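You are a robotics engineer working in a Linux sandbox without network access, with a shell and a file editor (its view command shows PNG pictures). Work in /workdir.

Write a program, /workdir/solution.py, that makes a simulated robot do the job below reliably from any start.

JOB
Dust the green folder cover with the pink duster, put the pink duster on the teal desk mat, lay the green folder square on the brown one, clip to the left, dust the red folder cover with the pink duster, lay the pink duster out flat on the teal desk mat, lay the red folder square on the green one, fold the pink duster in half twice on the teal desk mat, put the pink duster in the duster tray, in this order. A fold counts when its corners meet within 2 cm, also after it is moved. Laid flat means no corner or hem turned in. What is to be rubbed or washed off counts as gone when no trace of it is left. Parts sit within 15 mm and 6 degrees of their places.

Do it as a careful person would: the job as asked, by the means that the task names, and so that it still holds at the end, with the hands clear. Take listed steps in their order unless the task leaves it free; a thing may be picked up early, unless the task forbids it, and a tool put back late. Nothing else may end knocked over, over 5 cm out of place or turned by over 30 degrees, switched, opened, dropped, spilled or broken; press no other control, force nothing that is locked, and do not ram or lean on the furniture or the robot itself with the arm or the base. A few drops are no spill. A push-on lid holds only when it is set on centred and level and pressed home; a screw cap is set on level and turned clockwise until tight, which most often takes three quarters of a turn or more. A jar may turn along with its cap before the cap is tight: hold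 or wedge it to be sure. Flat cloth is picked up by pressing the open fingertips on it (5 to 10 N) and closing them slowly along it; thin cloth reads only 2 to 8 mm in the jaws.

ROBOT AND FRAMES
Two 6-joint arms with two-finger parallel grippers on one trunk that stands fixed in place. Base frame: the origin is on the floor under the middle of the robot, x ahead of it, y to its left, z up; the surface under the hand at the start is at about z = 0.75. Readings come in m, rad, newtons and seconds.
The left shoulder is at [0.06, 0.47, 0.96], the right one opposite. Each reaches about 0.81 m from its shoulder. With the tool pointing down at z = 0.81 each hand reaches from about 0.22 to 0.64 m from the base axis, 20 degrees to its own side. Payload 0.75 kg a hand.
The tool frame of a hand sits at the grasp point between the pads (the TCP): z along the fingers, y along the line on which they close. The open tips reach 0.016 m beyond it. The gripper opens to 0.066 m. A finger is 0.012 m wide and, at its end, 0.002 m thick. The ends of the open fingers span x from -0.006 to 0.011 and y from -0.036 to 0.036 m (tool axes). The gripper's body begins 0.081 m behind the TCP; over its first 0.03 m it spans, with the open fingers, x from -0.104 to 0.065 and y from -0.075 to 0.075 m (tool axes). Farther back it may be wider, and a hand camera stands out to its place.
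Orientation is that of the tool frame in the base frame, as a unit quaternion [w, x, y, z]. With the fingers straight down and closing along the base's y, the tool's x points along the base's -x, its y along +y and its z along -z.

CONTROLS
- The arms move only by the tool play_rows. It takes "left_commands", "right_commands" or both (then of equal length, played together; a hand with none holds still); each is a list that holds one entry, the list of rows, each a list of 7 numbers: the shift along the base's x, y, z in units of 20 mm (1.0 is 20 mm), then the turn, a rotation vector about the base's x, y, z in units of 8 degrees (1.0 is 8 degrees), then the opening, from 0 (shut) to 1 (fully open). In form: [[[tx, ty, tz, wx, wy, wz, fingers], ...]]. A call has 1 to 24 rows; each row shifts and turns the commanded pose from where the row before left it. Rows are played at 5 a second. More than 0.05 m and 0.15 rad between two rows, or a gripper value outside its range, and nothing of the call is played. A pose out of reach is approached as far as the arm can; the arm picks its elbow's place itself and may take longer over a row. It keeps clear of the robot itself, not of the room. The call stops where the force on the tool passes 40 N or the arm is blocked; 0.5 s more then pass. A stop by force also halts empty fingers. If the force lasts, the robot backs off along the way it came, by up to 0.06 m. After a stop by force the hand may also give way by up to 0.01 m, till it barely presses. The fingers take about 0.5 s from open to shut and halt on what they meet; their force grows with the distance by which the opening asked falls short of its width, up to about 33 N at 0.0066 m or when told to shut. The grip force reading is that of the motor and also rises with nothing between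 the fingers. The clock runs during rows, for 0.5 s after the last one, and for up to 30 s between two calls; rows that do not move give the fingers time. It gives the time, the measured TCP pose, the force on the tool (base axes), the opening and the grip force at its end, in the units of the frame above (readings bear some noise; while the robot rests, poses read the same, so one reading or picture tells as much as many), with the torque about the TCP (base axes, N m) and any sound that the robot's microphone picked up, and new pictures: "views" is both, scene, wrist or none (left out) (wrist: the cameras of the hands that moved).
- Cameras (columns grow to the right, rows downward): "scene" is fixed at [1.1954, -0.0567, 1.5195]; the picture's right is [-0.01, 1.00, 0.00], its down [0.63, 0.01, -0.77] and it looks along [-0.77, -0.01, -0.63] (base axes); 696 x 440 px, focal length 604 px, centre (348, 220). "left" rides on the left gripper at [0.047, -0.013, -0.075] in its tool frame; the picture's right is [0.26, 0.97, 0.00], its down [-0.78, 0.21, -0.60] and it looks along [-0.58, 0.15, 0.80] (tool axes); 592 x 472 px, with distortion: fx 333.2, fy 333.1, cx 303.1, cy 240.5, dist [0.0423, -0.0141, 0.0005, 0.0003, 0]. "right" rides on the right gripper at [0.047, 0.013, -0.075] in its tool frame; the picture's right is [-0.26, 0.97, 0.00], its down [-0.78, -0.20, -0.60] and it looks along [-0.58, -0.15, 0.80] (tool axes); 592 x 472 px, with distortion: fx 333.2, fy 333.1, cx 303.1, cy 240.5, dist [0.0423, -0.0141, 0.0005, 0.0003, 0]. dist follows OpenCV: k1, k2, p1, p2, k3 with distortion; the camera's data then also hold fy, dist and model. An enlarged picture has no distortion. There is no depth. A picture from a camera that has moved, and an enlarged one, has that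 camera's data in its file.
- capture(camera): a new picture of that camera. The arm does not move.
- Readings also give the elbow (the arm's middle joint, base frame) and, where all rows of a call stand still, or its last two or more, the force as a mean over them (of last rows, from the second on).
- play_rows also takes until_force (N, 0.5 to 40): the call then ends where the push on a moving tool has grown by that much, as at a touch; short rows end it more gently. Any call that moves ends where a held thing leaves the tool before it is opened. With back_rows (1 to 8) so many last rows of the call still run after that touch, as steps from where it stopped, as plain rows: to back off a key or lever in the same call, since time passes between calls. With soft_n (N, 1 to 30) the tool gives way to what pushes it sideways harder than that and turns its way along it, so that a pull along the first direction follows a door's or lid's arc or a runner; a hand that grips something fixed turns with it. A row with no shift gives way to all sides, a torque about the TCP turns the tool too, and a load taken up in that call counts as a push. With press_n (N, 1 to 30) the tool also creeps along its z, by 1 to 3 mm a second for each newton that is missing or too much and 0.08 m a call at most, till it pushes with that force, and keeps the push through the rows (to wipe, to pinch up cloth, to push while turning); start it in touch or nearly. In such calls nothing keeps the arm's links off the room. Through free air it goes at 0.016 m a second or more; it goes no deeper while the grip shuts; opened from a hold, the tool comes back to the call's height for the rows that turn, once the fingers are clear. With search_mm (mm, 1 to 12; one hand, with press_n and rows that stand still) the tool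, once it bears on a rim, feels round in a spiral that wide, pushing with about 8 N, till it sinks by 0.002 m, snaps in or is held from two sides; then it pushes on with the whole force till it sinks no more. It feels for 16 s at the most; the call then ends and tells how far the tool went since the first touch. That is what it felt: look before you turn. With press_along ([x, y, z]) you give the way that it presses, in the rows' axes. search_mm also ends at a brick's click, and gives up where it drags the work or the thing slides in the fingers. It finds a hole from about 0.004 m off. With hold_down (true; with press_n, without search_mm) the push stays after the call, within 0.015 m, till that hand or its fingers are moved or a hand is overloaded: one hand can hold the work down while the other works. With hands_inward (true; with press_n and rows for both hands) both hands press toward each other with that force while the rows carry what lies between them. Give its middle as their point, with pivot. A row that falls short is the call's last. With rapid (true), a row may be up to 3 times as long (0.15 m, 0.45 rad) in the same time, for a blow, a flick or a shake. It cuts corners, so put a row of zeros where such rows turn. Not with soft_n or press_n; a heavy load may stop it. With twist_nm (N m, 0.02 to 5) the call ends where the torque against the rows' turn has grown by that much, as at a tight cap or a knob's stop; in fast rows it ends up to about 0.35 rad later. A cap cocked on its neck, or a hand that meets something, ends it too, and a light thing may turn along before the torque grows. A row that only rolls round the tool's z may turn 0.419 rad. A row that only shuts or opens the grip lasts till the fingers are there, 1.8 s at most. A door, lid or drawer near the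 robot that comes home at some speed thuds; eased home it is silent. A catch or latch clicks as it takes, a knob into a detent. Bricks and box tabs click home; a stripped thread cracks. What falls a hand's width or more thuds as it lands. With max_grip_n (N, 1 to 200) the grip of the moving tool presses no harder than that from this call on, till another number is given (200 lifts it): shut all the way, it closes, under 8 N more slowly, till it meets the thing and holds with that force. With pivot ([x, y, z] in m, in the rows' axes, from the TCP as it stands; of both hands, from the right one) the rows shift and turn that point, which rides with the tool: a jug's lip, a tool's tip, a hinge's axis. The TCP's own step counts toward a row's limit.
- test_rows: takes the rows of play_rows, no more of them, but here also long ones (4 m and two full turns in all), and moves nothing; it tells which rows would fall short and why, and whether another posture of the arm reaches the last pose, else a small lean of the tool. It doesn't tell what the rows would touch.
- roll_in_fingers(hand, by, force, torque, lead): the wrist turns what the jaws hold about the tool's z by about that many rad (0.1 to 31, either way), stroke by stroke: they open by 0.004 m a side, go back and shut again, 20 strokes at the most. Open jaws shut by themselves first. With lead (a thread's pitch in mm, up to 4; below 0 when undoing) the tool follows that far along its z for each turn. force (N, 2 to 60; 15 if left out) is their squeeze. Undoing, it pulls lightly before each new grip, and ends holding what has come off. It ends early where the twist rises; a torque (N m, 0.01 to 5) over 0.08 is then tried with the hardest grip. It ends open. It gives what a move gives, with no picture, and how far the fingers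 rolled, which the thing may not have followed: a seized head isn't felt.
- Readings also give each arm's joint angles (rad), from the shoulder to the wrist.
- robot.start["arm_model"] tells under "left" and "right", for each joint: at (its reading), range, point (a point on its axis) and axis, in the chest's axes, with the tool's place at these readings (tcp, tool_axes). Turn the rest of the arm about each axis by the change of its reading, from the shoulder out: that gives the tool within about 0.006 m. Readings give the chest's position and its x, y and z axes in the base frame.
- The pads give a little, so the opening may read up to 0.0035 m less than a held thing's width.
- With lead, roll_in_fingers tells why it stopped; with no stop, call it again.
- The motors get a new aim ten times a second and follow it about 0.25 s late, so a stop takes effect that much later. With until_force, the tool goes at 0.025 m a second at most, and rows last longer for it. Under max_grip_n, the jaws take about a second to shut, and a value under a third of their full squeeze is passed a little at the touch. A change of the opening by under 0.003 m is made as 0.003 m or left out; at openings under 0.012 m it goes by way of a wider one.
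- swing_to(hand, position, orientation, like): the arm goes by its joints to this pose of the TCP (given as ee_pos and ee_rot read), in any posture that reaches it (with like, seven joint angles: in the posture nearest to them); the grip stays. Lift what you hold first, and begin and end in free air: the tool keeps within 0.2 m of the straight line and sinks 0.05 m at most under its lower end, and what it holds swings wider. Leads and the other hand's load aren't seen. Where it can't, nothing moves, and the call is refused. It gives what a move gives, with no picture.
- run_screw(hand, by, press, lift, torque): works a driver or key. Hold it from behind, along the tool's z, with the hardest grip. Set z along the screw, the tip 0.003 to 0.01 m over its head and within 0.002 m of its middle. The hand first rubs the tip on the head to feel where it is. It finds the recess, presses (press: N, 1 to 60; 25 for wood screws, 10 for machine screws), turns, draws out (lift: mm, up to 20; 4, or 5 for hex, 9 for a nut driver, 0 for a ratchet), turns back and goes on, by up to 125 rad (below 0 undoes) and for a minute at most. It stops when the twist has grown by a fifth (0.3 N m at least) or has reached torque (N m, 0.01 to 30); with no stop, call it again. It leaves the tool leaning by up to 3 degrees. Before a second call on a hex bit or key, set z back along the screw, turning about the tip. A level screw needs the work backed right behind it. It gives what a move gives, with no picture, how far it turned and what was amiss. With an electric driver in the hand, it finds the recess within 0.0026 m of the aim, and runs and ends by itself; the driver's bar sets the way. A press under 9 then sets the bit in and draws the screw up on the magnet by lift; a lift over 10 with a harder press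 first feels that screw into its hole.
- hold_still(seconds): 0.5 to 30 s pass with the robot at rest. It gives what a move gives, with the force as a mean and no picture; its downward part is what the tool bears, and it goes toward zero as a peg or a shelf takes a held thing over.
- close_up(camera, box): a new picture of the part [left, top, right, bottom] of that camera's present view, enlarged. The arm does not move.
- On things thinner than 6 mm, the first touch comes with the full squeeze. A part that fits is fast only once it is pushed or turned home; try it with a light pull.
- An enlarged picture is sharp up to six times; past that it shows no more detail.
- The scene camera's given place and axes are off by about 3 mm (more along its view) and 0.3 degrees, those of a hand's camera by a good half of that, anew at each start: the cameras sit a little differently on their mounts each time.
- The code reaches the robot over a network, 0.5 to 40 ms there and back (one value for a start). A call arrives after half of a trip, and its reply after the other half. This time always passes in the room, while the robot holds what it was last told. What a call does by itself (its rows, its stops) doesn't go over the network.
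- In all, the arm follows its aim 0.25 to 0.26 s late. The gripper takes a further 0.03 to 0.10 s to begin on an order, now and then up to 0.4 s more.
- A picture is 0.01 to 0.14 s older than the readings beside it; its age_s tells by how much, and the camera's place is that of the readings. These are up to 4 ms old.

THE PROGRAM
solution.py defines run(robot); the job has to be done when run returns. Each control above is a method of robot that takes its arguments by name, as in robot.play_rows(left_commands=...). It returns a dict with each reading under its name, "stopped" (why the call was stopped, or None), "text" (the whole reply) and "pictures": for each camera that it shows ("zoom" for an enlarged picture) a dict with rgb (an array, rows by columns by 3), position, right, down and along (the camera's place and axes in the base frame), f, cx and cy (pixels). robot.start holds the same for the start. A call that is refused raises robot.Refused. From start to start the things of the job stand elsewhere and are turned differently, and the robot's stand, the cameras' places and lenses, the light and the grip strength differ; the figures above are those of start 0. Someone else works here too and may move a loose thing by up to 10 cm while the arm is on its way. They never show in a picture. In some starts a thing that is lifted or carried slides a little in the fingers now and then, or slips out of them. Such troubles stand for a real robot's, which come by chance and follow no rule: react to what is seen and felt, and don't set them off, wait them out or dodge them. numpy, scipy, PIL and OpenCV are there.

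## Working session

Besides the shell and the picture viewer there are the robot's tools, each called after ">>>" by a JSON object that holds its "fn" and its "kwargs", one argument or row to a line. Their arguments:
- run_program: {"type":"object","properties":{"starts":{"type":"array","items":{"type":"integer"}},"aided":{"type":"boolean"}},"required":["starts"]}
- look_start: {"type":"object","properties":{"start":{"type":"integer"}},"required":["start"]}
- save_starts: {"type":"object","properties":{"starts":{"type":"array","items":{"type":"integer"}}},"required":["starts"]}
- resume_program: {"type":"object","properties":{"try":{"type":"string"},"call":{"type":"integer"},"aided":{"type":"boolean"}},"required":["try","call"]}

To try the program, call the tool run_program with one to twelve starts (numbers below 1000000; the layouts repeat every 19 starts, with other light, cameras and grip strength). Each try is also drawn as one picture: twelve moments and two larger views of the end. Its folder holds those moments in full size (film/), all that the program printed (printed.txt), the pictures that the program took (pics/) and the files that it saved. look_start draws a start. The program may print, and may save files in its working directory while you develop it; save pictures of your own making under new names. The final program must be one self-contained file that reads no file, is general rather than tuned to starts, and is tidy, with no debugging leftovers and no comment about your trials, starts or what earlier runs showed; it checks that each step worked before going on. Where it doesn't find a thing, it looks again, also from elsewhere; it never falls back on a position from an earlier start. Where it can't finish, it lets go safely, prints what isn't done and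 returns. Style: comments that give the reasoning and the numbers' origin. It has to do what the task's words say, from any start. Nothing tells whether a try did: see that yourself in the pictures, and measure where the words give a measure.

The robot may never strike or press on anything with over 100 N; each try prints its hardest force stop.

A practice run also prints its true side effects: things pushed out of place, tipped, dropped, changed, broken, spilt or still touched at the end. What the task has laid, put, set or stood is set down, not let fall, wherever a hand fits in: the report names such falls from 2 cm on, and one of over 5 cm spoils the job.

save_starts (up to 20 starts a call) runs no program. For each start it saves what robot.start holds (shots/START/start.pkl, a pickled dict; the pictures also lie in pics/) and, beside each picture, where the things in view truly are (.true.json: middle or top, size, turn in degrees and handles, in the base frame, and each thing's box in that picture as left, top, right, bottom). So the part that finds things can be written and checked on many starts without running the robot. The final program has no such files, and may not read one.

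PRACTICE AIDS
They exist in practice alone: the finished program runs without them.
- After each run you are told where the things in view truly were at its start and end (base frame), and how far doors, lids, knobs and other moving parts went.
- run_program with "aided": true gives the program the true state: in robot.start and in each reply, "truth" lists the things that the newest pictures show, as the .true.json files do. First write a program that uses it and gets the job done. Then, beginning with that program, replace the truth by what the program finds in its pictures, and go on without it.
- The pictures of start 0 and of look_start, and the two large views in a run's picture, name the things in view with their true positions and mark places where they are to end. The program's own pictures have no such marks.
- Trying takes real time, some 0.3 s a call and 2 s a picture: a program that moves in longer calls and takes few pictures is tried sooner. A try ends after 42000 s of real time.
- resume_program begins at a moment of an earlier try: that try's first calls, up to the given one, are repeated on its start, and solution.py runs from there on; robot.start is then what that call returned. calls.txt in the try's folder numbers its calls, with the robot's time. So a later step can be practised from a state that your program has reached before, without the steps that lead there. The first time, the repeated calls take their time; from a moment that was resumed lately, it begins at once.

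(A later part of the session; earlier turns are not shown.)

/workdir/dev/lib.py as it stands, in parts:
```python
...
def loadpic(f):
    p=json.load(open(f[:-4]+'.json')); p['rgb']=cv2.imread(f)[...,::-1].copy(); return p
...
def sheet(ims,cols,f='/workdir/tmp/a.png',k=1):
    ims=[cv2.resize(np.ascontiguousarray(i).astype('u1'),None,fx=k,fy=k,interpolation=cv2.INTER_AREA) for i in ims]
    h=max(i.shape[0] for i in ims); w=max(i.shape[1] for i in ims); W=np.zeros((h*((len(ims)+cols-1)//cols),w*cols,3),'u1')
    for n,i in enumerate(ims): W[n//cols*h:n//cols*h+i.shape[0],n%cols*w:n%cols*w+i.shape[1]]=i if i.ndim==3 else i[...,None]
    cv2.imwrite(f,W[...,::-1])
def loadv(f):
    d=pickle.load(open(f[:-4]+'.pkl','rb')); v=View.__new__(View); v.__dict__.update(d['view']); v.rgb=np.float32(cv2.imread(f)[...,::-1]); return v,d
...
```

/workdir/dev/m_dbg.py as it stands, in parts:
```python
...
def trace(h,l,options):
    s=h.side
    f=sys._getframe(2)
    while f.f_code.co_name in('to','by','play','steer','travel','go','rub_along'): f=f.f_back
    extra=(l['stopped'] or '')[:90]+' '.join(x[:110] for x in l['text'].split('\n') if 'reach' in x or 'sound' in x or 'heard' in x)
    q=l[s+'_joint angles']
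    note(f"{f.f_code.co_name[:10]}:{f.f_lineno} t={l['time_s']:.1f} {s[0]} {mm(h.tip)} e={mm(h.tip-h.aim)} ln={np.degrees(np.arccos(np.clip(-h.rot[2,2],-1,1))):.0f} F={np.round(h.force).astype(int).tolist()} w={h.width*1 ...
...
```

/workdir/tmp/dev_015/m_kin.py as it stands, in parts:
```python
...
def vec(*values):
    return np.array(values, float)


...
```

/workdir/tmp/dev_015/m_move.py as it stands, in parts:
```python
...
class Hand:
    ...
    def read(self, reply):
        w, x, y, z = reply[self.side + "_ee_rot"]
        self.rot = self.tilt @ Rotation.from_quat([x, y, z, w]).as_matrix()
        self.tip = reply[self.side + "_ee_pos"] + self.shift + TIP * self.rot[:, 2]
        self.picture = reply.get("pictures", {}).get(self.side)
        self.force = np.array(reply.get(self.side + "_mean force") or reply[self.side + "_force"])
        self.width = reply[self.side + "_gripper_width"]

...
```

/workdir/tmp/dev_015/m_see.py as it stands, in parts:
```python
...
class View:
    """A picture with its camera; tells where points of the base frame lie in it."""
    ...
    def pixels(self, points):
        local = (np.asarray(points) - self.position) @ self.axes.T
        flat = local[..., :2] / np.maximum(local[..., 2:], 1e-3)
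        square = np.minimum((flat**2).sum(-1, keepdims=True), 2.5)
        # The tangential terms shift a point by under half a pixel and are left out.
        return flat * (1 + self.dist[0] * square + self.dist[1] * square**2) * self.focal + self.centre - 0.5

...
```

```bash
cd /workdir; for s in 1909 1911; do ls runs/016_start$s/pics | wc -l; awk '$2>305 && $2<320' runs/016_start$s/calls.txt | tr '\n' ';'; echo; ls runs/016_start$s/pics | grep png | tr '\n' ' '; echo; done
```

```text
184
137 309.1 s play_rows;138 309.1 s close_up;139 310.2 s play_rows;140 311.9 s play_rows;141 314.1 s play_rows;142 314.8 s play_rows;143 314.8 s close_up;144 317.0 s play_rows;145 318.0 s play_rows;146 319.3 s play_rows;
000_left.png 000_right.png 000_scene.png 002_scene.png 003_zoom.png 004_zoom.png 005_scene.png 006_zoom.png 007_zoom.png 008_zoom.png 009_zoom.png 010_left.png 010_right.png 011_zoom.png 012_zoom.png 019_zoom.png 020_left.png 020_right.png 024_zoom.png 025_zoom.png 027_zoom.png 051_zoom.png 052_zoom.png 053_zoom.png 056_zoom.png 091_zoom.png 092_zoom.png 093_zoom.png 095_zoom.png 129_zoom.png 130_zoom.png 131_zoom.png 137_zoom.png 138_zoom.png 139_zoom.png 140_scene.png 141_zoom.png 143_zoom.png 155_zoom.png 157_zoom.png 158_zoom.png 160_zoom.png 164_zoom.png 166_zoom.png 170_zoom.png 175_zoom.png 183_zoom.png 184_zoom.png 185_zoom.png 186_left.png 186_right.png 187_zoom.png 188_zoom.png 193_zoom.png 194_left.png 194_right.png 199_left.png 199_right.png 200_zoom.png 203_zoom.png 205_zoom.png 206_left.png 207_right.png 209_zoom.png 210_zoom.png 211_zoom.png 212_right.png 215_zoom.png 216_right.png 219_zoom.png 221_zoom.png 222_right.png 223_zoom.png 225_zoom.png 226_zoom.png 228_zoom.png 229_right.png 232_zoom.png 233_right.png 235_zoom.png 236_right.png 239_zoom.png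 240_zoom.png 241_scene.png 242_zoom.png 243_left.png 245_left.png 247_right.png 250_right.png 252_zoom.png 253_scene.png 254_zoom.png 
192
138 309.4 s play_rows;139 309.4 s close_up;140 310.9 s play_rows;141 312.6 s play_rows;142 314.9 s play_rows;143 315.9 s play_rows;144 315.9 s close_up;145 317.1 s play_rows;146 318.5 s play_rows;
000_left.png 000_right.png 000_scene.png 002_scene.png 003_zoom.png 004_zoom.png 005_scene.png 006_zoom.png 007_zoom.png 008_zoom.png 009_zoom.png 010_left.png 010_right.png 011_zoom.png 012_zoom.png 018_zoom.png 019_left.png 019_right.png 023_zoom.png 024_zoom.png 027_zoom.png 052_zoom.png 053_zoom.png 054_zoom.png 057_zoom.png 092_zoom.png 093_zoom.png 094_zoom.png 096_zoom.png 125_zoom.png 126_zoom.png 127_zoom.png 134_zoom.png 135_zoom.png 136_zoom.png 137_scene.png 138_zoom.png 139_scene.png 140_zoom.png 142_zoom.png 155_zoom.png 157_zoom.png 158_scene.png 159_zoom.png 160_zoom.png 162_zoom.png 166_zoom.png 168_zoom.png 172_zoom.png 177_zoom.png 182_zoom.png 183_zoom.png 184_zoom.png 186_left.png 186_right.png 187_zoom.png 188_zoom.png 193_zoom.png 194_left.png 194_right.png 199_left.png 199_right.png 200_zoom.png 203_zoom.png 205_zoom.png 206_left.png 207_right.png 209_zoom.png 210_zoom.png 211_zoom.png 212_right.png 215_zoom.png 216_right.png 219_zoom.png 221_zoom.png 222_right.png 223_zoom.png 225_zoom.png 226_zoom.png 228_zoom.png 229_right.png 232_zoom.png 233_right.png 235_zoom.png 236_right.png 239_zoom.png 240_zoom.png 241_scene.png 242_zoom.png 243_left.png 245_left.png 247_right.png 250_right.png 252_zoom.png 253_scene.png 254_zoom.png 
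```

```bash
cd /workdir; python - <<'E'
exec(open('dev/lib.py').read())
fs=['runs/016_start1909/pics/170_zoom.png','runs/016_start1909/pics/175_zoom.png','runs/016_start1911/pics/168_zoom.png','runs/016_start1911/pics/172_zoom.png']
sheet([cv2.imread(f)[...,::-1] for f in fs],2,k=.9)
E
```

```text
(no output)
```

View /workdir/tmp/a.png

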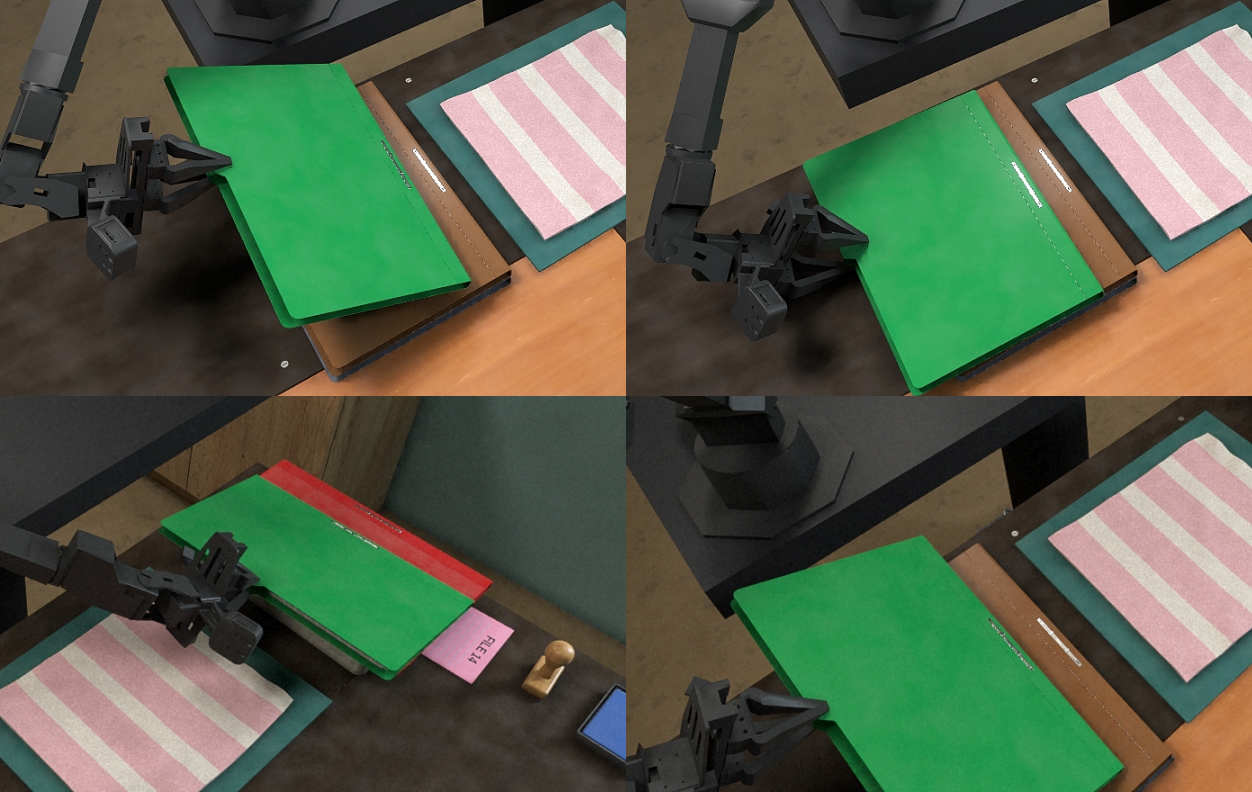

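```bash
cd /workdir; python - <<'E'
exec(open('dev/lib.py').read())
a=cv2.imread('runs/016_start1909/pics/175_zoom.png')[...,::-1]; b=cv2.imread('runs/016_start1911/pics/177_zoom.png')[...,::-1]
g=lambda x:np.clip(255*(x/255.)**.55,0,255)
sheet([g(cv2.resize(a[150:420,0:400],None,fx=1.7,fy=1.7)),g(b)],2)
E
```

```text
(no output)
```

View /workdir/tmp/a.png

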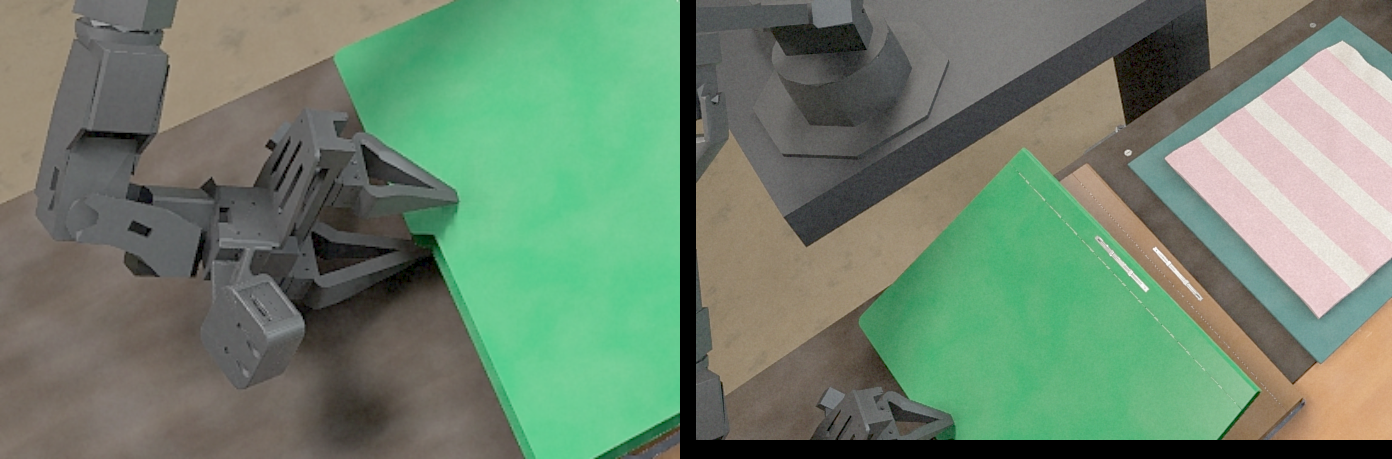

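```bash
cd /workdir; grep "# cal right" runs/016_start1909/trace.txt runs/016_start1911/trace.txt | head; python - <<'E'
exec(open('dev/lib.py').read())
ims=[]
for f,tip,w,yaw in(('runs/016_start1909/pics/175_zoom.png',(.416,-.677,.786),.0454,0),('runs/016_start1911/pics/177_zoom.png',(.481,-.572,.787),.0435,0)):
    p=loadpic(f); v=View(p); im=np.clip(255*(p['rgb']/255.)**.55,0,255).astype('u1').copy()
    up=vec(0,np.sin(np.radians(34)),np.cos(np.radians(34)))
    im=cv2.resize(im,None,fx=3,fy=3)
    for s in(1,-1):
        for dz,c in((0,(255,0,0)),(-.02,(0,0,255))):
            u=(v.pixels(vec(*tip)+s*up*w/2+dz*Z)+.5)*3; cv2.circle(im,tuple(int(x) for x in u),4,c,-1)
    c=(v.pixels(vec(*tip))*3).astype(int); ims.append(im[max(c[1]-250,0):c[1]+250,max(c[0]-400,0):c[0]+200])
sheet(ims,2)
E
```

```text
runs/016_start1909/trace.txt:# cal right 90 [-2 -1 6] [-1.6 -2.2  3.9]
runs/016_start1909/trace.txt:# cal right 97 [0 0 1] [-0.2  0.1  0. ]
runs/016_start1911/trace.txt:# cal right 77 [7 15 2] [ 0.8 -5.1  3.9]
runs/016_start1911/trace.txt:# cal right 98 [1 0 0] [-0.4 -0.  -0.1]
```

View /workdir/tmp/a.png

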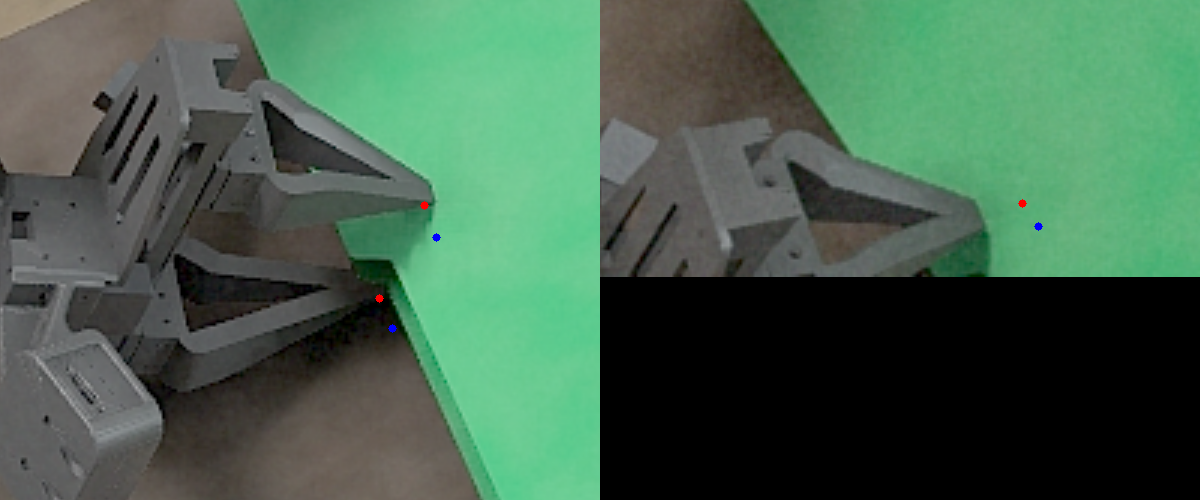

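```bash
cd /workdir; for s in runs/016_*; do echo $s $(grep -m1 "# cal right" $s/trace.txt); grep "^put:12\(57\|62\|64\|60\|61\)\|## lowered\|# under" $s/trace.txt | cut -c1-125 | sed 's/ grey .*//; s/put://'; done
```

```text
runs/016_start1900 # cal right 91 [7 3 2] [-0.1 -2. 0.6]
1257 t=320.4 r [478 -575 784] e=[-1 0 6] ln=57 F=[4 -5 6] w=43.8 g=2  
1262 t=321.1 r [478 -575 783] e=[1 -7 10] ln=56 F=[7 -9 9] w=44.4 g=4  
## lowered green[477 -475 785]1/0 brown[480 -425 771]1/0
1264 t=324.7 r [473 -619 862] e=[-5 9 -11] ln=56 F=[0 1 -4] w=57.4 g=0  
# under [1 -3 0] -0.0 0.37
1257 t=644.4 r [475 -580 797] e=[-1 0 7] ln=57 F=[1 -5 7] w=43.8 g=2  
1262 t=645.1 r [475 -580 797] e=[1 -8 12] ln=56 F=[6 -10 9] w=44.1 g=3  
## lowered green[476 -429 785]1/0 red f[473 -481 799]1/0 brown[480 -425 771]1/0
1264 t=648.5 r [470 -622 875] e=[-5 10 -10] ln=56 F=[-1 1 -4] w=57.1 g=0  
# under [0 -3 0] -0.1 0.39
runs/016_start1901 # cal right 100 [2 -1 3] [-5. -2.8 5.4]
1257 t=636.2 r [469 -568 782] e=[1 -1 9] ln=57 F=[-3 0 5] w=43.7 g=1  
1262 t=637.0 r [470 -568 781] e=[0 -5 11] ln=56 F=[2 -7 7] w=44.8 g=4  
## lowered green[477 -461 785]5/0 brown[480 -425 771]1/0
1264 t=639.8 r [471 -616 864] e=[1 7 -6] ln=56 F=[0 0 -4] w=57.0 g=0  
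# under [0 -3 0] -0.0 0.43
runs/016_start1902 # cal right 95 [-5 0 2] [-1.5 -1. 5.2]
1257 t=303.5 r [465 -570 780] e=[1 -1 4] ln=57 F=[1 -2 3] w=43.3 g=0  
1262 t=304.2 r [465 -570 779] e=[3 -5 4] ln=56 F=[8 -7 3] w=43.7 g=2  
## lowered green[472 -468 785]3/0 brown[480 -425 771]1/0
1264 t=306.9 r [461 -617 865] e=[-2 8 -9] ln=56 F=[0 2 -4] w=57.3 g=0  
# under [0 0 0] -0.2 0.51
1257 t=468.7 r [454 -568 796] e=[-19 14 13] ln=58 F=[0 0 3] w=42.9 g=0  
1262 t=469.4 r [457 -570 793] e=[-24 12 13] ln=57 F=[-1 -7 7] w=44.1 g=4  
## lowered green[476 -428 785]1/0 red f[409 -463 799]30/0 brown[480 -425 771]1/0
1264 t=472.0 r [460 -620 878] e=[-22 22 -2] ln=56 F=[-1 2 -4] w=57.3 g=0  
# under [1 0 0] -0.1 0.56
runs/016_start1903 # cal right 95 [-4 -1 5] [ 1.4 1.2 -4.6]
runs/016_start1904 # cal right 112 [-1 -5 1] [-2.4 0.3 -0.4]
1257 t=549.4 r [412 -678 780] e=[-4 4 4] ln=57 F=[2 -3 1] w=43.2 g=0  
1262 t=550.1 r [410 -672 773] e=[-6 3 -2] ln=56 F=[6 -9 -3] w=43.5 g=1  
## lowered green[425 -581 785]4/0 brown[430 -525 771]1/0
1264 t=552.9 r [412 -725 865] e=[-5 10 -10] ln=56 F=[1 0 -4] w=57.3 g=0  
# under [0 1 0] 0.0 0.45
1257 t=1317.8 r [408 -675 794] e=[2 -5 9] ln=55 F=[1 -2 2] w=43.0 g=0  
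1262 t=1318.5 r [410 -672 792] e=[2 -5 8] ln=55 F=[1 -2 1] w=43.0 g=0  
## lowered green[428 -525 785]1/0 red f[421 -580 799]3/0 brown[430 -525 771]1/0
1264 t=1321.5 r [412 -724 877] e=[3 2 -7] ln=57 F=[1 0 -4] w=56.8 g=0  
# under [0 6 0] 0.0 0.51
runs/016_start1905 # cal right 107 [1 -5 3] [-0. 4.6 -4. ]
1257 t=447.7 r [421 -620 779] e=[0 -2 6] ln=57 F=[0 -1 1] w=43.5 g=1  
1262 t=448.4 r [416 -613 771] e=[-2 1 -1] ln=56 F=[6 -5 -5] w=43.2 g=0  
## lowered green[429 -525 785]2/0 brown[430 -475 771]1/0
1264 t=451.2 r [419 -668 865] e=[0 5 -8] ln=56 F=[0 0 -4] w=57.1 g=0  
# under [1 1 0] 0.6 0.34
1257 t=823.5 r [423 -618 792] e=[-1 0 3] ln=56 F=[1 -2 0] w=43.2 g=1  
1262 t=824.3 r [420 -612 788] e=[-3 0 -2] ln=56 F=[3 -6 -4] w=43.2 g=1  
## lowered green[434 -473 785]0/0 red f[428 -521 799]1/0 brown[430 -475 771]1/0
1264 t=827.3 r [420 -664 881] e=[-3 8 -10] ln=57 F=[2 -2 -5] w=57.1 g=0  
# under [0 4 0] -0.3 0.47
runs/016_start1906 # cal right 106 [-1 -1 2] [-2.1 -1.2 1.7]
1257 t=425.5 r [415 -676 782] e=[-1 1 9] ln=57 F=[1 -1 4] w=42.8 g=0  
1262 t=426.2 r [415 -675 780] e=[-1 -4 10] ln=56 F=[5 -10 4] w=43.6 g=2  
## lowered green[427 -574 785]3/0 brown[430 -525 771]1/0
1264 t=430.4 r [415 -725 865] e=[-2 6 -4] ln=56 F=[-1 1 -4] w=57.1 g=0  
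# under [0 -2 0] -0.1 0.42
1257 t=532.8 r [419 -674 795] e=[3 1 13] ln=57 F=[0 -1 3] w=42.8 g=0  
1262 t=533.5 r [418 -673 794] e=[5 -1 14] ln=56 F=[8 -10 6] w=43.7 g=3  
## lowered green[428 -526 785]1/0 red f[428 -573 799]2/0 brown[430 -525 771]1/0
1264 t=537.3 r [412 -726 875] e=[-1 5 -5] ln=57 F=[0 0 -4] w=57.1 g=0  
# under [0 -2 0] -0.1 0.38
runs/016_start1909 # cal right 90 [-2 -1 6] [-1.6 -2.2 3.9]
1257 t=314.1 r [416 -677 786] e=[-1 -1 16] ln=58 F=[1 -7 10] w=44.7 g=4  
1262 t=314.8 r [416 -677 786] e=[-1 -9 23] ln=56 F=[2 -11 17] w=45.4 g=6  
## lowered green[436 -570 785]-2/0 brown[430 -525 771]1/0
1264 t=317.0 r [416 -676 788] e=[0 0 0] ln=56 F=[-3 4 1] w=50.4 g=0  right hand out of reach approached as far as the arm
1264 t=318.0 r [416 -677 787] e=[0 0 0] ln=56 F=[-1 0 1] w=50.6 g=0  stopped in row 3 (right hand): the force on the tool
runs/016_start1910 # cal right 95 [7 0 3] [-0.9 -0.6 -0.1]
1257 t=318.5 r [421 -722 781] e=[-4 -1 5] ln=57 F=[0 -2 2] w=43.2 g=0  
1262 t=319.2 r [421 -721 778] e=[-9 -7 4] ln=56 F=[5 -12 3] w=43.8 g=2  
## lowered green[430 -621 785]-1/0 brown[430 -575 771]1/0
1264 t=322.1 r [426 -767 863] e=[-5 7 -11] ln=56 F=[-1 2 -5] w=57.3 g=0  
# under [-1 -3 0] -0.0 0.36
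1257 t=620.6 r [430 -716 793] e=[-5 0 -3] ln=57 F=[5 -5 0] w=43.5 g=0  
1262 t=621.3 r [430 -715 793] e=[-6 -2 -3] ln=56 F=[8 -12 0] w=43.8 g=1  
## lowered green[432 -574 785]1/0 red f[439 -618 799]-1/0 brown[430 -575 771]1/0
1264 t=624.0 r [434 -768 879] e=[-3 5 -17] ln=56 F=[1 1 -5] w=57.0 g=0  
# under [0 -3 0] -0.1 0.38
runs/016_start1911 # cal right 77 [7 15 2] [ 0.8 -5.1 3.9]
1257 t=314.9 r [480 -568 791] e=[-3 0 23] ln=59 F=[-4 -3 20] w=47.0 g=8  
1262 t=315.9 r [481 -572 787] e=[-2 -5 30] ln=56 F=[-6 -6 28] w=43.5 g=0  
## lowered green[474 -474 814]2/21 brown[479 -428 771]0/0
1264 t=317.1 r [481 -568 792] e=[0 0 0] ln=56 F=[-3 3 4] w=56.5 g=0  stopped in row 3 (right hand): the force on the tool
runs/016_start1913 # cal right 93 [-5 8 1] [ 1.4 -1.2 -3.3]
1257 t=305.1 r [523 -572 783] e=[0 -1 4] ln=57 F=[2 -2 3] w=43.1 g=0  
1262 t=305.8 r [521 -571 780] e=[2 -6 6] ln=56 F=[12 -8 4] w=43.8 g=2  
## lowered green[544 -487 785]-3/0 brown[530 -425 771]1/0
1264 t=308.5 r [519 -618 861] e=[-2 7 -14] ln=56 F=[-1 0 -5] w=57.2 g=0  
# under [0 -2 0] -0.1 0.48
runs/016_start1915 # cal right 93 [-7 6 2] [ 1.7 -0.1 -1.1]
1257 t=372.1 r [465 -615 782] e=[-1 -2 -3] ln=57 F=[0 -2 3] w=42.9 g=0  
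1262 t=372.8 r [462 -613 777] e=[-1 -2 -4] ln=56 F=[7 -8 3] w=43.7 g=2  
## lowered green[482 -530 785]-2/0 brown[480 -475 771]1/0
1264 t=375.6 r [461 -664 861] e=[-3 6 -20] ln=57 F=[2 -2 -5] w=56.6 g=0  
# under [0 -2 0] -0.1 0.38
1257 t=756.8 r [465 -616 794] e=[-5 0 6] ln=57 F=[2 -2 2] w=42.9 g=0  
1262 t=757.5 r [464 -614 791] e=[-6 -1 4] ln=56 F=[7 -8 0] w=43.7 g=2  
## lowered green[483 -475 785]1/0 red f[484 -529 799]-1/0 brown[480 -475 771]1/0
1264 t=760.3 r [464 -666 876] e=[-6 7 -10] ln=57 F=[0 1 -6] w=56.6 g=0  
# under [0 -2 0] -0.1 0.39
```

```bash
cd /workdir; for s in 1906 1910; do echo == $s; n=$(grep -n "### stack ('red" runs/016_start$s/trace.txt | head -1 | cut -d: -f1); sed -n "$n,+110p" runs/016_start$s/trace.txt | sed -n '/# under/,/### fold/p' | grep -v "^  \|^Trace\|park" | cut -c1-150 | sed 's/ grey .*//; s/ w=.*//' | head -40; done
```

```text
== 1906
# under [0 -2 0] -0.1 0.38
## find from_scene red [425 -574 806] 2.0 0.97
## square green[428 -526 785]1/0 red f[428 -573 799]2/0
push:1177 t=545.8 r [404 -630 852] e=[1 3 11] ln=2 F=[1 0 2]
push:1178 t=547.0 r [403 -631 819] e=[2 4 12] ln=0 F=[1 0 4]
push:1179 t=548.1 r [403 -632 807] e=[2 4 19] ln=0 F=[-3 2 17]
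push:1182 t=550.3 r [405 -727 848] e=[-1 5 7] ln=1 F=[-6 6 1]
push:1183 t=551.4 r [410 -735 820] e=[3 3 11] ln=1 F=[2 0 2]
push:1184 t=552.5 r [405 -726 805] e=[2 1 11] ln=0 F=[0 0 3]
push:1187 t=553.5 r [403 -712 796] e=[0 2 6] ln=0 F=[3 -3 0]
push:1187 t=554.5 r [402 -696 797] e=[-2 -1 2] ln=1 F=[6 -7 -3]
push:1187 t=555.6 r [403 -680 803] e=[-3 -3 4] ln=1 F=[5 -6 -5]
push:1187 t=556.5 r [402 -664 801] e=[-5 -5 4] ln=0 F=[7 -7 -4]
push:1188 t=558.3 r [406 -684 918] e=[-2 5 1] ln=1 F=[0 -1 -4]
## find from_scene red [428 -533 806] -0.1 0.97
## square green[429 -510 785]0/0 red f[431 -532 799]0/0
push:1177 t=565.3 r [513 -578 853] e=[2 2 12] ln=2 F=[1 0 4]
push:1178 t=566.4 r [509 -579 818] e=[0 3 12] ln=0 F=[1 0 3]
push:1179 t=567.6 r [510 -581 807] e=[-1 2 19] ln=0 F=[-1 0 16]
push:1182 t=569.7 r [508 -676 849] e=[-3 4 8] ln=1 F=[-9 4 1]
push:1183 t=570.9 r [514 -679 819] e=[0 5 11] ln=1 F=[1 0 3]
push:1184 t=572.0 r [509 -677 804] e=[-1 0 11] ln=0 F=[0 -1 3]
push:1187 t=573.0 r [510 -660 797] e=[-2 1 7] ln=1 F=[4 -3 1]
push:1187 t=573.9 r [507 -649 793] e=[-6 -3 -1] ln=1 F=[10 -6 -4]
push:1188 t=575.6 r [509 -670 910] e=[-3 5 -4] ln=1 F=[1 0 -4]
## find from_scene red [427 -529 806] 0.3 0.97
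## square green[429 -510 785]0/0 red f[430 -528 799]0/0
### fold_twice 
== 1910
# under [0 -3 0] -0.1 0.38
## find from_scene red [446 -612 806] -0.6 0.98
## square green[432 -574 785]1/0 red f[439 -618 799]-1/0
push:1177 t=632.8 r [464 -660 841] e=[-3 -1 0] ln=2 F=[1 -1 3]
push:1178 t=633.8 r [467 -660 819] e=[-2 -2 1] ln=0 F=[2 -1 4]
push:1179 t=634.9 r [467 -660 808] e=[-2 -3 9] ln=0 F=[-2 0 17]
push:1182 t=636.8 r [460 -753 840] e=[-6 6 -2] ln=1 F=[-9 6 1]
push:1183 t=637.9 r [467 -760 816] e=[-5 5 -2] ln=0 F=[-8 7 1]
push:1184 t=638.8 r [466 -757 805] e=[-6 -1 -3] ln=1 F=[3 -3 0]
push:1187 t=639.7 r [466 -740 797] e=[-6 -1 -8] ln=0 F=[6 -5 -2]
push:1187 t=640.6 r [464 -723 799] e=[-8 -3 -12] ln=1 F=[9 -8 -4]
push:1187 t=641.5 r [466 -709 804] e=[-8 -6 -9] ln=0 F=[9 -8 -3]
push:1187 t=642.6 r [467 -693 803] e=[-8 -6 -9] ln=0 F=[9 -7 -4]
push:1188 t=644.3 r [471 -713 910] e=[-4 3 -22] ln=1 F=[0 1 -4]
## find from_scene red [447 -569 806] 2.9 0.98
## square green[432 -552 785]3/0 red f[440 -574 799]3/0
push:1177 t=651.4 r [557 -562 843] e=[-2 2 2] ln=1 F=[2 0 3]
push:1178 t=652.5 r [559 -565 815] e=[-2 1 0] ln=0 F=[1 0 4]
push:1179 t=653.4 r [560 -566 808] e=[-2 -1 8] ln=0 F=[-4 1 13]
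push:1182 t=655.4 r [650 -560 834] e=[-9 -1 -8] ln=4 F=[-17 2 0]
push:1183 t=656.5 r [660 -560 817] e=[-8 -2 -8] ln=5 F=[-18 2 0]
push:1184 t=657.4 r [657 -558 810] e=[-2 -1 -3] ln=4 F=[-1 0 3]
push:1187 t=658.3 r [638 -555 796] e=[-4 3 -9] ln=1 F=[5 -1 1]
push:1187 t=659.2 r [628 -555 795] e=[-4 8 -16] ln=1 F=[20 -2 -2]
push:1188 t=660.9 r [659 -562 905] e=[-3 0 -26] ln=8 F=[1 -1 -4]
## find from_scene red [436 -570 806] 2.8 0.98
## square green[432 -552 785]3/0 red f[429 -574 799]3/0
### fold_twice 
```

```bash
cd /workdir; cat > dev/foldsum.py <<'E'
import re,glob,sys,numpy as np
# corners relative to bottom-right (c2) for each fold stage
for f in sorted(glob.glob(f'runs/{sys.argv[1]}_*/trace.txt')):
    L=open(f).read().split('### fold_twice')
    if len(L)<2: continue
    print(f[5:18]); 
    for l in L[1].split('\n'):
        m=re.match(r'## (\w+) (\[\[.*\]\])',l)
        if m and m[1] in sys.argv[2].split(','):
            o=np.array([[int(x) for x in r.split()] for r in re.findall(r'\[([-\d ]+)\]',m[2])])
            g=max(np.linalg.norm((a-b)[:2]) for a in o for b in o)
            if g>100: print(f"  {m[1]:9} L top-bot {(o[0]-o[3]).tolist()} R top-bot {(o[1]-o[2]).tolist()} c2 {o[2].tolist()} c3 {o[3].tolist()}")
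            else: print(f"  {m[1]:9} c1 {(o[1]-o[2]).tolist()} c0 {(o[0]-o[2]).tolist()} c3 {(o[3]-o[2]).tolist()} gap {g:.0f}  c2 {o[2].tolist()}")
        elif re.match(r'# off (shut|lifted) right',l) or 'Failed:' in l or 'Blocked:' in l: print('    ',l[:100])
E
python dev/foldsum.py 016 fold1,lifted,released,patted,fold2,end
```

```text
016_start1900
     # off shut right [5 0 4] w 2.3
     # off lifted right [7 -2 41] w 2.3
  fold1     L top-bot [-3, -19, 6] R top-bot [4, -14, 3] c2 [420, -277, 762] c3 [335, 5, 759]
     # off shut right [5 -15 1] w 4.3
     # off lifted right [2 -33 21] w 4.3
  lifted    L top-bot [-5, -11, -3] R top-bot [4, -9, 4] c2 [420, -278, 762] c3 [343, -29, 804]
  released  c1 [3, -10, 4] c0 [21, -12, 8] c3 [22, -3, 17] gap 24  c2 [371, -171, 760]
  fold2     c1 [3, -10, 4] c0 [21, -12, 8] c3 [22, -3, 17] gap 24  c2 [371, -171, 760]
  lifted    c1 [3, -9, 4] c0 [21, -12, 8] c3 [23, -6, 17] gap 24  c2 [371, -172, 759]
  end       c1 [4, -12, 2] c0 [21, -21, 7] c3 [23, -12, 16] gap 30  c2 [340, 201, 760]
016_start1901
     <run_path>.Failed: the duster is not on the mat
016_start1902
     <run_path>.Failed: the duster is not on the mat
016_start1903
     # off shut right [1 1 5] w 2.9
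     # off lifted right [6 10 51] w 2.6
     <run_path>.Failed: the duster's lower half does not lie flat
016_start1904
     # off shut right [3 2 2] w 2.3
     # off lifted right [10 -1 45] w 2.3
  fold1     L top-bot [2, -7, 4] R top-bot [-7, -9, 1] c2 [301, -313, 757] c3 [285, -20, 763]
     # off shut right [-3 -15 -2] w 5.7
     # off lifted right [-4 -36 28] w 4.6
  lifted    L top-bot [-4, -5, -1] R top-bot [-7, -10, 1] c2 [301, -313, 757] c3 [289, -43, 800]
  released  c1 [-6, -6, 3] c0 [-5, 4, 14] c3 [-3, 10, 19] gap 16  c2 [285, -184, 757]
  fold2     c1 [-6, -6, 3] c0 [-5, 4, 14] c3 [-3, 10, 19] gap 16  c2 [285, -184, 757]
  lifted    c1 [-5, -6, 3] c0 [-7, 3, 13] c3 [-6, 8, 18] gap 14  c2 [285, -183, 757]
  end       c1 [-3, -12, 1] c0 [-5, -3, 13] c3 [-1, 1, 18] gap 13  c2 [287, 137, 757]
016_start1905
     # off shut right [3 6 5] w 2.4
     # off lifted right [8 5 44] w 2.4
  fold1     L top-bot [-3, -13, 6] R top-bot [-1, -11, 4] c2 [364, -317, 761] c3 [306, -27, 761]
     # off shut right [-3 -26 -3] w 2.7
     # off lifted right [-1 -47 22] w 2.7
  lifted    L top-bot [-11, -25, 29] R top-bot [-1, -11, 4] c2 [364, -317, 761] c3 [314, -55, 762]
     # off shut right [-4 -22 -3] w 5.8
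     # off lifted right [-1 -43 25] w 5.1
  lifted    L top-bot [-10, -3, 15] R top-bot [-2, -12, 4] c2 [365, -317, 761] c3 [310, -109, 783]
  released  c1 [-8, 9, 6] c0 [10, 7, 14] c3 [2, 35, 14] gap 35  c2 [335, -199, 761]
  patted    c1 [-12, 6, 3] c0 [5, 15, 18] c3 [-5, 28, 15] gap 28  c2 [338, -182, 759]
  fold2     c1 [-11, 5, 5] c0 [5, 7, 14] c3 [-5, 28, 14] gap 28  c2 [340, -188, 761]
  lifted    c1 [-9, 1, 6] c0 [10, -1, 14] c3 [0, 18, 16] gap 21  c2 [341, -193, 759]
  end       c1 [-2, 11, 5] c0 [19, 2, 10] c3 [11, 28, 14] gap 30  c2 [314, 137, 762]
016_start1906
     <run_path>.Failed: the duster is not on the mat
016_start1909
     # off shut right [3 2 6] w 4.2
     # off lifted right [10 -3 49] w 3.2
  fold1     L top-bot [-5, -14, 8] R top-bot [-4, -12, 4] c2 [302, -318, 762] c3 [292, -23, 758]
     # off shut right [-2 -15 5] w 4.8
     # off lifted right [-4 -35 35] w 4.6
  lifted    L top-bot [-11, -9, -6] R top-bot [-4, -10, 5] c2 [302, -319, 762] c3 [300, -44, 803]
  released  c1 [-3, -21, 1] c0 [9, -10, 10] c3 [17, -8, 21] gap 24  c2 [284, -194, 758]
  fold2     c1 [-3, -21, 1] c0 [9, -10, 10] c3 [17, -8, 21] gap 24  c2 [284, -194, 758]
     <run_path>.Failed: the tray was not found
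016_start1910
     # off shut right [4 3 3] w 2.6
     # off lifted right [11 3 51] w 2.6
     <run_path>.Failed: the duster's lower half does not lie flat
016_start1911
     # off shut right [-1 1 1] w 9.0
     # off lifted right [7 -6 44] w 2.5
  fold1     L top-bot [1, -14, 6] R top-bot [5, -14, 3] c2 [409, -284, 759] c3 [314, -6, 758]
     # off shut right [4 -20 1] w 5.0
     # off lifted right [5 -41 27] w 4.5
  lifted    L top-bot [-5, -6, -6] R top-bot [5, -12, 4] c2 [409, -284, 759] c3 [331, -37, 809]
  released  c1 [5, -11, 3] c0 [17, -4, 12] c3 [20, 5, 19] gap 22  c2 [357, -183, 758]
  fold2     c1 [5, -11, 3] c0 [17, -4, 12] c3 [20, 5, 19] gap 22  c2 [357, -183, 758]
     <run_path>.Failed: the tray was not found
016_start1913
     <run_path>.Failed: the duster is not on the mat
016_start1915
     # off shut right [4 0 1] w 2.2
     # off lifted right [5 1 42] w 2.2
  fold1     L top-bot [-1, -4, 6] R top-bot [-3, -10, 2] c2 [399, -326, 760] c3 [324, -45, 761]
     # off shut right [-3 -25 0] w 4.8
     # off lifted right [-3 -40 34] w 4.8
  lifted    L top-bot [-14, -33, 6] R top-bot [-4, -8, 3] c2 [399, -326, 761] c3 [336, -64, 803]
  released  c1 [-3, -7, 4] c0 [6, -6, 14] c3 [10, 2, 22] gap 16  c2 [351, -154, 757]
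  patted    c1 [-5, -1, 8] c0 [2, 2, 15] c3 [9, 7, 23] gap 16  c2 [346, -143, 757]
  fold2     c1 [-7, -1, 5] c0 [1, 1, 14] c3 [7, 8, 21] gap 17  c2 [350, -151, 758]
  lifted    c1 [-2, -6, 3] c0 [6, -5, 13] c3 [9, 8, 21] gap 18  c2 [350, -152, 757]
  end       c1 [1, -5, 3] c0 [11, -7, 12] c3 [19, 2, 19] gap 19  c2 [347, 177, 758]
```

```bash
cd /workdir; for s in 1900 1909 1904; do echo == $s $(grep "# bias" runs/016_start$s/trace.txt); sed -n '/## fold1/,/## fold2/p' runs/016_start$s/trace.txt | grep -v "park\|inspect" | cut -c1-120 | sed 's/ F=.* w=/ w=/'; done
```

```text
== 1900 # bias [8 -3 0]
## fold1 [[332 -14 765] [424 -291 765] [420 -277 762] [335 5 759]] 0.52 0.775 
## strip [[332 -14 765] [424 -291 765] [420 -277 762] [335 5 759]] 0.52 0.775 
# err strip top [-5 15] [-3 3]
# err strip bottom [-8 -4] [1 -11]
hover:811 t=753.6 r [397 5 872] e=[-5 2 1] ln=22 w=65.8 g=0  
pinch:817 t=754.7 r [396 5 811] e=[-6 3 1] ln=21 w=41.8 g=0  
# off low right [-6 3 51] w 41.8
## low [[332 -14 765] [424 -291 765] [420 -277 762] [335 5 759]] 0.52 0.775 
pinch:819 t=755.9 r [400 -1 777] e=[-7 -1 -5] ln=22 w=41.8 g=0  
pinch:820 t=756.9 r [402 2 765] e=[-7 -1 -4] ln=22 w=41.8 g=0  
# off down right [0 0 4] w 41.8
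## down [[332 -14 765] [424 -291 765] [420 -277 762] [335 5 759]] 0.52 0.775 
pinch:823 t=759.6 r [406 -13 762] e=[-13 20 -8] ln=22 w=4.3 g=31  
# off shut right [5 -15 1] w 4.3
## shut [[338 -17 781] [424 -287 766] [420 -278 762] [344 -8 782]] 0.5 0.782 
pinch:828 t=760.9 r [404 -30 782] e=[-6 -6 -24] ln=22 w=4.3 g=31  
# off lifted right [2 -33 21] w 4.3
## lifted [[338 -40 801] [424 -287 766] [420 -278 762] [343 -29 804]] 0.47 0.804 
second_fol:1091 t=762.7 r [381 64 862] e=[0 -9 -29] ln=16 w=4.3 g=31  
## dragged [[318 42 881] [375 -184 765] [372 -175 761] [322 52 885]] 0.43 0.885 
# err dragged top [-1 1] [12 7]
# err dragged bottom [2 -8] [15 -2]
second_fol:1100 t=765.3 r [437 -113 814] e=[-6 3 0] ln=27 w=4.3 g=31  
## over [[379 -150 822] [374 -181 766] [371 -171 761] [384 -141 829]] 0.27 0.833 gap=41
second_fol:1102 t=766.4 r [450 -135 790] e=[-6 5 0] ln=27 w=4.3 g=31  
second_fol:1103 t=767.3 r [449 -137 779] e=[-6 4 1] ln=26 w=4.3 g=30  
# off placed right [0 -1 1] w 4.3
## placed [[392 -175 788] [375 -181 766] [371 -171 761] [397 -166 794]] 0.27 0.805 gap=27
let_go:836 t=769.5 r [451 -165 850] e=[-10 -1 -18] ln=25 w=48.1 g=0  
## released [[392 -183 768] [374 -181 764] [371 -171 760] [393 -174 777]] 0.28 0.787 gap=24
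## fold2 [[392 -183 768] [374 -181 764] [371 -171 760] [393 -174 777]] 0.28 0.787 gap=24
== 1909 # bias [-4 -4 0]
## fold1 [[287 -37 766] [298 -330 766] [302 -318 762] [292 -23 758]] 0.51 0.775 
## strip [[287 -37 766] [298 -330 766] [302 -318 762] [292 -23 758]] 0.51 0.775 
# err strip top [-3 11] [-2 3]
# err strip bottom [-8 -3] [-6 -9]
hover:811 t=363.3 r [344 -48 871] e=[-1 -7 -1] ln=22 w=65.9 g=0  
pinch:817 t=364.5 r [345 -47 813] e=[0 -5 1] ln=22 w=42.0 g=0  
# off low right [0 -5 51] w 42.0
## low [[287 -37 766] [298 -330 766] [302 -318 762] [292 -23 758]] 0.51 0.775 
pinch:819 t=365.7 r [344 -42 784] e=[-1 -6 1] ln=20 w=42.0 g=0  
pinch:820 t=366.8 r [344 -43 770] e=[-2 -7 6] ln=20 w=40.3 g=0  
# off down right [-1 -1 8] w 40.3
## down [[287 -37 766] [298 -330 766] [302 -318 762] [292 -23 758]] 0.51 0.775 
pinch:823 t=369.6 r [343 -57 767] e=[-4 6 3] ln=18 w=4.8 g=25  
# off shut right [-2 -15 5] w 4.8
## shut [[290 -38 772] [298 -328 767] [302 -319 762] [300 -27 771]] 0.5 0.78 
pinch:828 t=370.9 r [341 -77 797] e=[-2 -7 -15] ln=21 w=4.6 g=25  
# off lifted right [-4 -35 35] w 4.6
## lifted [[289 -53 797] [298 -329 767] [302 -319 762] [300 -44 803]] 0.48 0.807 
second_fol:1091 t=372.7 r [344 33 866] e=[2 -15 -26] ln=5 w=4.4 g=25  
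## dragged [[287 43 869] [280 -208 765] [284 -198 761] [297 53 876]] 0.43 0.876 
# err dragged top None [12 14]
# err dragged bottom None [8 4]
second_fol:1100 t=375.2 r [351 -152 816] e=[0 -5 2] ln=21 w=4.4 g=25  
## over [[294 -169 813] [280 -204 766] [284 -194 761] [302 -161 826]] 0.28 0.827 gap=48
second_fol:1102 t=376.4 r [352 -168 790] e=[1 -4 2] ln=22 w=4.4 g=25  
second_fol:1103 t=377.3 r [354 -170 779] e=[3 -5 3] ln=22 w=4.6 g=25  
# off placed right [2 -1 1] w 4.6
## placed [[297 -191 774] [281 -204 765] [284 -194 761] [308 -188 787]] 0.27 0.791 gap=31
let_go:836 t=379.5 r [347 -198 855] e=[-5 -8 -11] ln=21 w=47.7 g=0  
## released [[293 -204 768] [281 -215 759] [284 -194 758] [301 -202 779]] 0.28 0.786 gap=24
## fold2 [[293 -204 768] [281 -215 759] [284 -194 758] [301 -202 779]] 0.28 0.786 gap=24
== 1904 # bias [-5 -3 0]
## fold1 [[287 -27 767] [294 -322 758] [301 -313 757] [285 -20 763]] 0.52 0.774 
## strip [[287 -27 767] [294 -322 758] [301 -313 757] [285 -20 763]] 0.52 0.774 
# err strip top [-8 7] [-3 1]
# err strip bottom [-6 0] [-10 -8]
hover:811 t=1410.6 r [339 -39 868] e=[-1 -6 -3] ln=21 w=66.0 g=0  
pinch:817 t=1411.8 r [339 -39 810] e=[-1 -6 -2] ln=21 w=38.0 g=0  
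# off low right [-1 -6 48] w 38.0
## low [[287 -27 767] [294 -322 758] [301 -313 757] [285 -20 763]] 0.52 0.774 
pinch:819 t=1413.0 r [339 -37 781] e=[-1 -9 -4] ln=21 w=38.0 g=0  
pinch:820 t=1414.2 r [342 -30 768] e=[0 -6 -1] ln=19 w=38.0 g=0  
# off down right [2 3 6] w 38.0
## down [[287 -27 767] [294 -322 758] [301 -313 757] [285 -20 763]] 0.52 0.774 
pinch:823 t=1416.9 r [337 -49 759] e=[-6 10 -9] ln=17 w=5.7 g=26  
# off shut right [-3 -15 -2] w 5.7
## shut [[285 -32 771] [294 -323 758] [301 -313 757] [290 -23 770]] 0.49 0.774 
pinch:828 t=1418.3 r [336 -70 789] e=[-2 -9 -15] ln=20 w=4.6 g=22  
# off lifted right [-4 -36 28] w 4.6
## lifted [[285 -48 799] [294 -323 758] [301 -313 757] [289 -43 800]] 0.47 0.805 
second_fol:1091 t=1420.1 r [338 49 881] e=[3 -10 -10] ln=8 w=4.4 g=22  
## dragged [[281 49 890] [279 -190 761] [285 -185 757] [284 54 886]] 0.44 0.891 
# err dragged top None [6 5]
# err dragged bottom None [0 0]
second_fol:1100 t=1422.8 r [344 -145 815] e=[2 -4 1] ln=21 w=4.4 g=21  
## over [[284 -156 819] [279 -189 761] [285 -184 757] [287 -150 822]] 0.27 0.824 gap=40
second_fol:1102 t=1424.0 r [343 -163 789] e=[1 -4 0] ln=22 w=4.4 g=22  
second_fol:1103 t=1424.9 r [344 -163 780] e=[1 -4 2] ln=22 w=4.6 g=22  
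# off placed right [0 0 2] w 4.6
## placed [[283 -176 785] [279 -189 761] [285 -184 757] [286 -171 788]] 0.27 0.8 gap=19
let_go:836 t=1427.3 r [339 -191 856] e=[-5 -9 -11] ln=22 w=43.7 g=0  
## released [[280 -180 771] [279 -190 760] [285 -184 757] [282 -174 776]] 0.27 0.789 gap=16
## fold2 [[280 -180 771] [279 -190 760] [285 -184 757] [282 -174 776]] 0.27 0.789 gap=16
```

```bash
cd /workdir; grep -h "# err bottom\|# err guess" runs/016_*/trace.txt; sed -n '/### fold_twice/,$p' runs/016_start1910/trace.txt | grep "##\|first_fold" | cut -c1-150; ls runs/016_start1910/v*bottom*png; python - <<'E'
exec(open('dev/lib.py').read())
ims=[]
for f in sorted(glob.glob('runs/016_start1910/v*bottom*.png')):
    v,d=loadv(f); im=v.rgb.clip(0,255).astype('u1').copy()
    for c in d['truth']['pink duster']['own_corners']: cv2.circle(im,tuple(int(x) for x in v.pixels(np.array(c))),4,(255,0,0),-1)
    ims.append(im)
sheet(ims,2)
E
```

```text
# err bottom [-2 -1] [-4 4]
# err guess [0 1] [4 1]
# err bottom None None
# err guess [-138 13] [-106 -26]
# err bottom [-5 -1] [-4 0]
# err guess [2 12] [-12 8]
# err bottom [-4 -1] [-6 0]
# err guess [4 -2] [9 -3]
# err bottom [-4 -3] [-3 1]
# err guess [9 3] [9 2]
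# err bottom [0 -1] None
# err guess [7 13] [-3 10]
# err bottom [-2 -1] [-3 6]
# err guess [3 14] [-2 9]
# err bottom [-1 1] [-6 2]
# err guess [-3 11] [-10 2]
### fold_twice 
## find from_scene teal [451 -244 754] 2.5 0.98
## scene [[308 -99 757] [311 -396 757] [580 -392 757] [565 -95 759]] 1.0 0.765 
## wrist [[308 -99 757] [311 -396 757] [580 -392 757] [565 -95 759]] 1.0 0.765 
## find from_scene teal [451 -243 754] 2.4 0.98
## scene [[308 -99 757] [311 -396 757] [580 -392 757] [565 -95 759]] 1.0 0.765 
## wrist [[308 -99 757] [311 -396 757] [580 -392 757] [565 -95 759]] 1.0 0.765 
## find from_scene teal [451 -244 754] 2.4 0.98
## scene [[308 -99 757] [311 -396 757] [580 -392 757] [565 -95 759]] 1.0 0.765 
## wrist [[308 -99 757] [311 -396 757] [580 -392 757] [565 -95 759]] 1.0 0.765 
## shut [[316 -109 761] [322 -388 768] [575 -393 757] [566 -95 759]] 0.99 0.768 
first_fold:1040 t=691.9 l [334 -126 883] e=[-1 -2 -26] ln=21 F=[0 -1 -5] w=2.6 g=33  
first_fold:1040 t=691.9 r [342 -372 904] e=[-1 1 -2] ln=10 F=[1 0 -5] w=2.6 g=32  
first_fold:1041 t=693.9 l [288 -99 1049] e=[2 -9 -15] ln=25 F=[4 -10 1] w=2.6 g=33  
first_fold:1041 t=693.9 r [302 -350 1071] e=[5 1 7] ln=9 F=[7 3 4] w=2.6 g=33  
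first_fold:1042 t=697.8 l [527 -84 835] e=[-2 -5 -1] ln=38 F=[1 -2 3] w=2.6 g=33  
first_fold:1042 t=697.8 r [535 -337 838] e=[-5 3 2] ln=8 F=[-10 -2 0] w=2.6 g=33  
first_fold:1043 t=700.2 l [352 -89 786] e=[-5 -3 -16] ln=17 F=[9 -17 -4] w=2.6 g=33  
first_fold:1043 t=700.2 r [370 -344 807] e=[2 4 5] ln=8 F=[6 4 -4] w=2.6 g=34  
## bottom [[344 -74 783] [362 -359 814] [311 -378 762] [289 -84 759]] 0.58 0.814 
    self.packet = self.second_fold(self.first_fold())
  File "solution.py" line 1049 in first_fold
runs/016_start1910/v024_bottom_left.png
runs/016_start1910/v025_bottom_right.png
```

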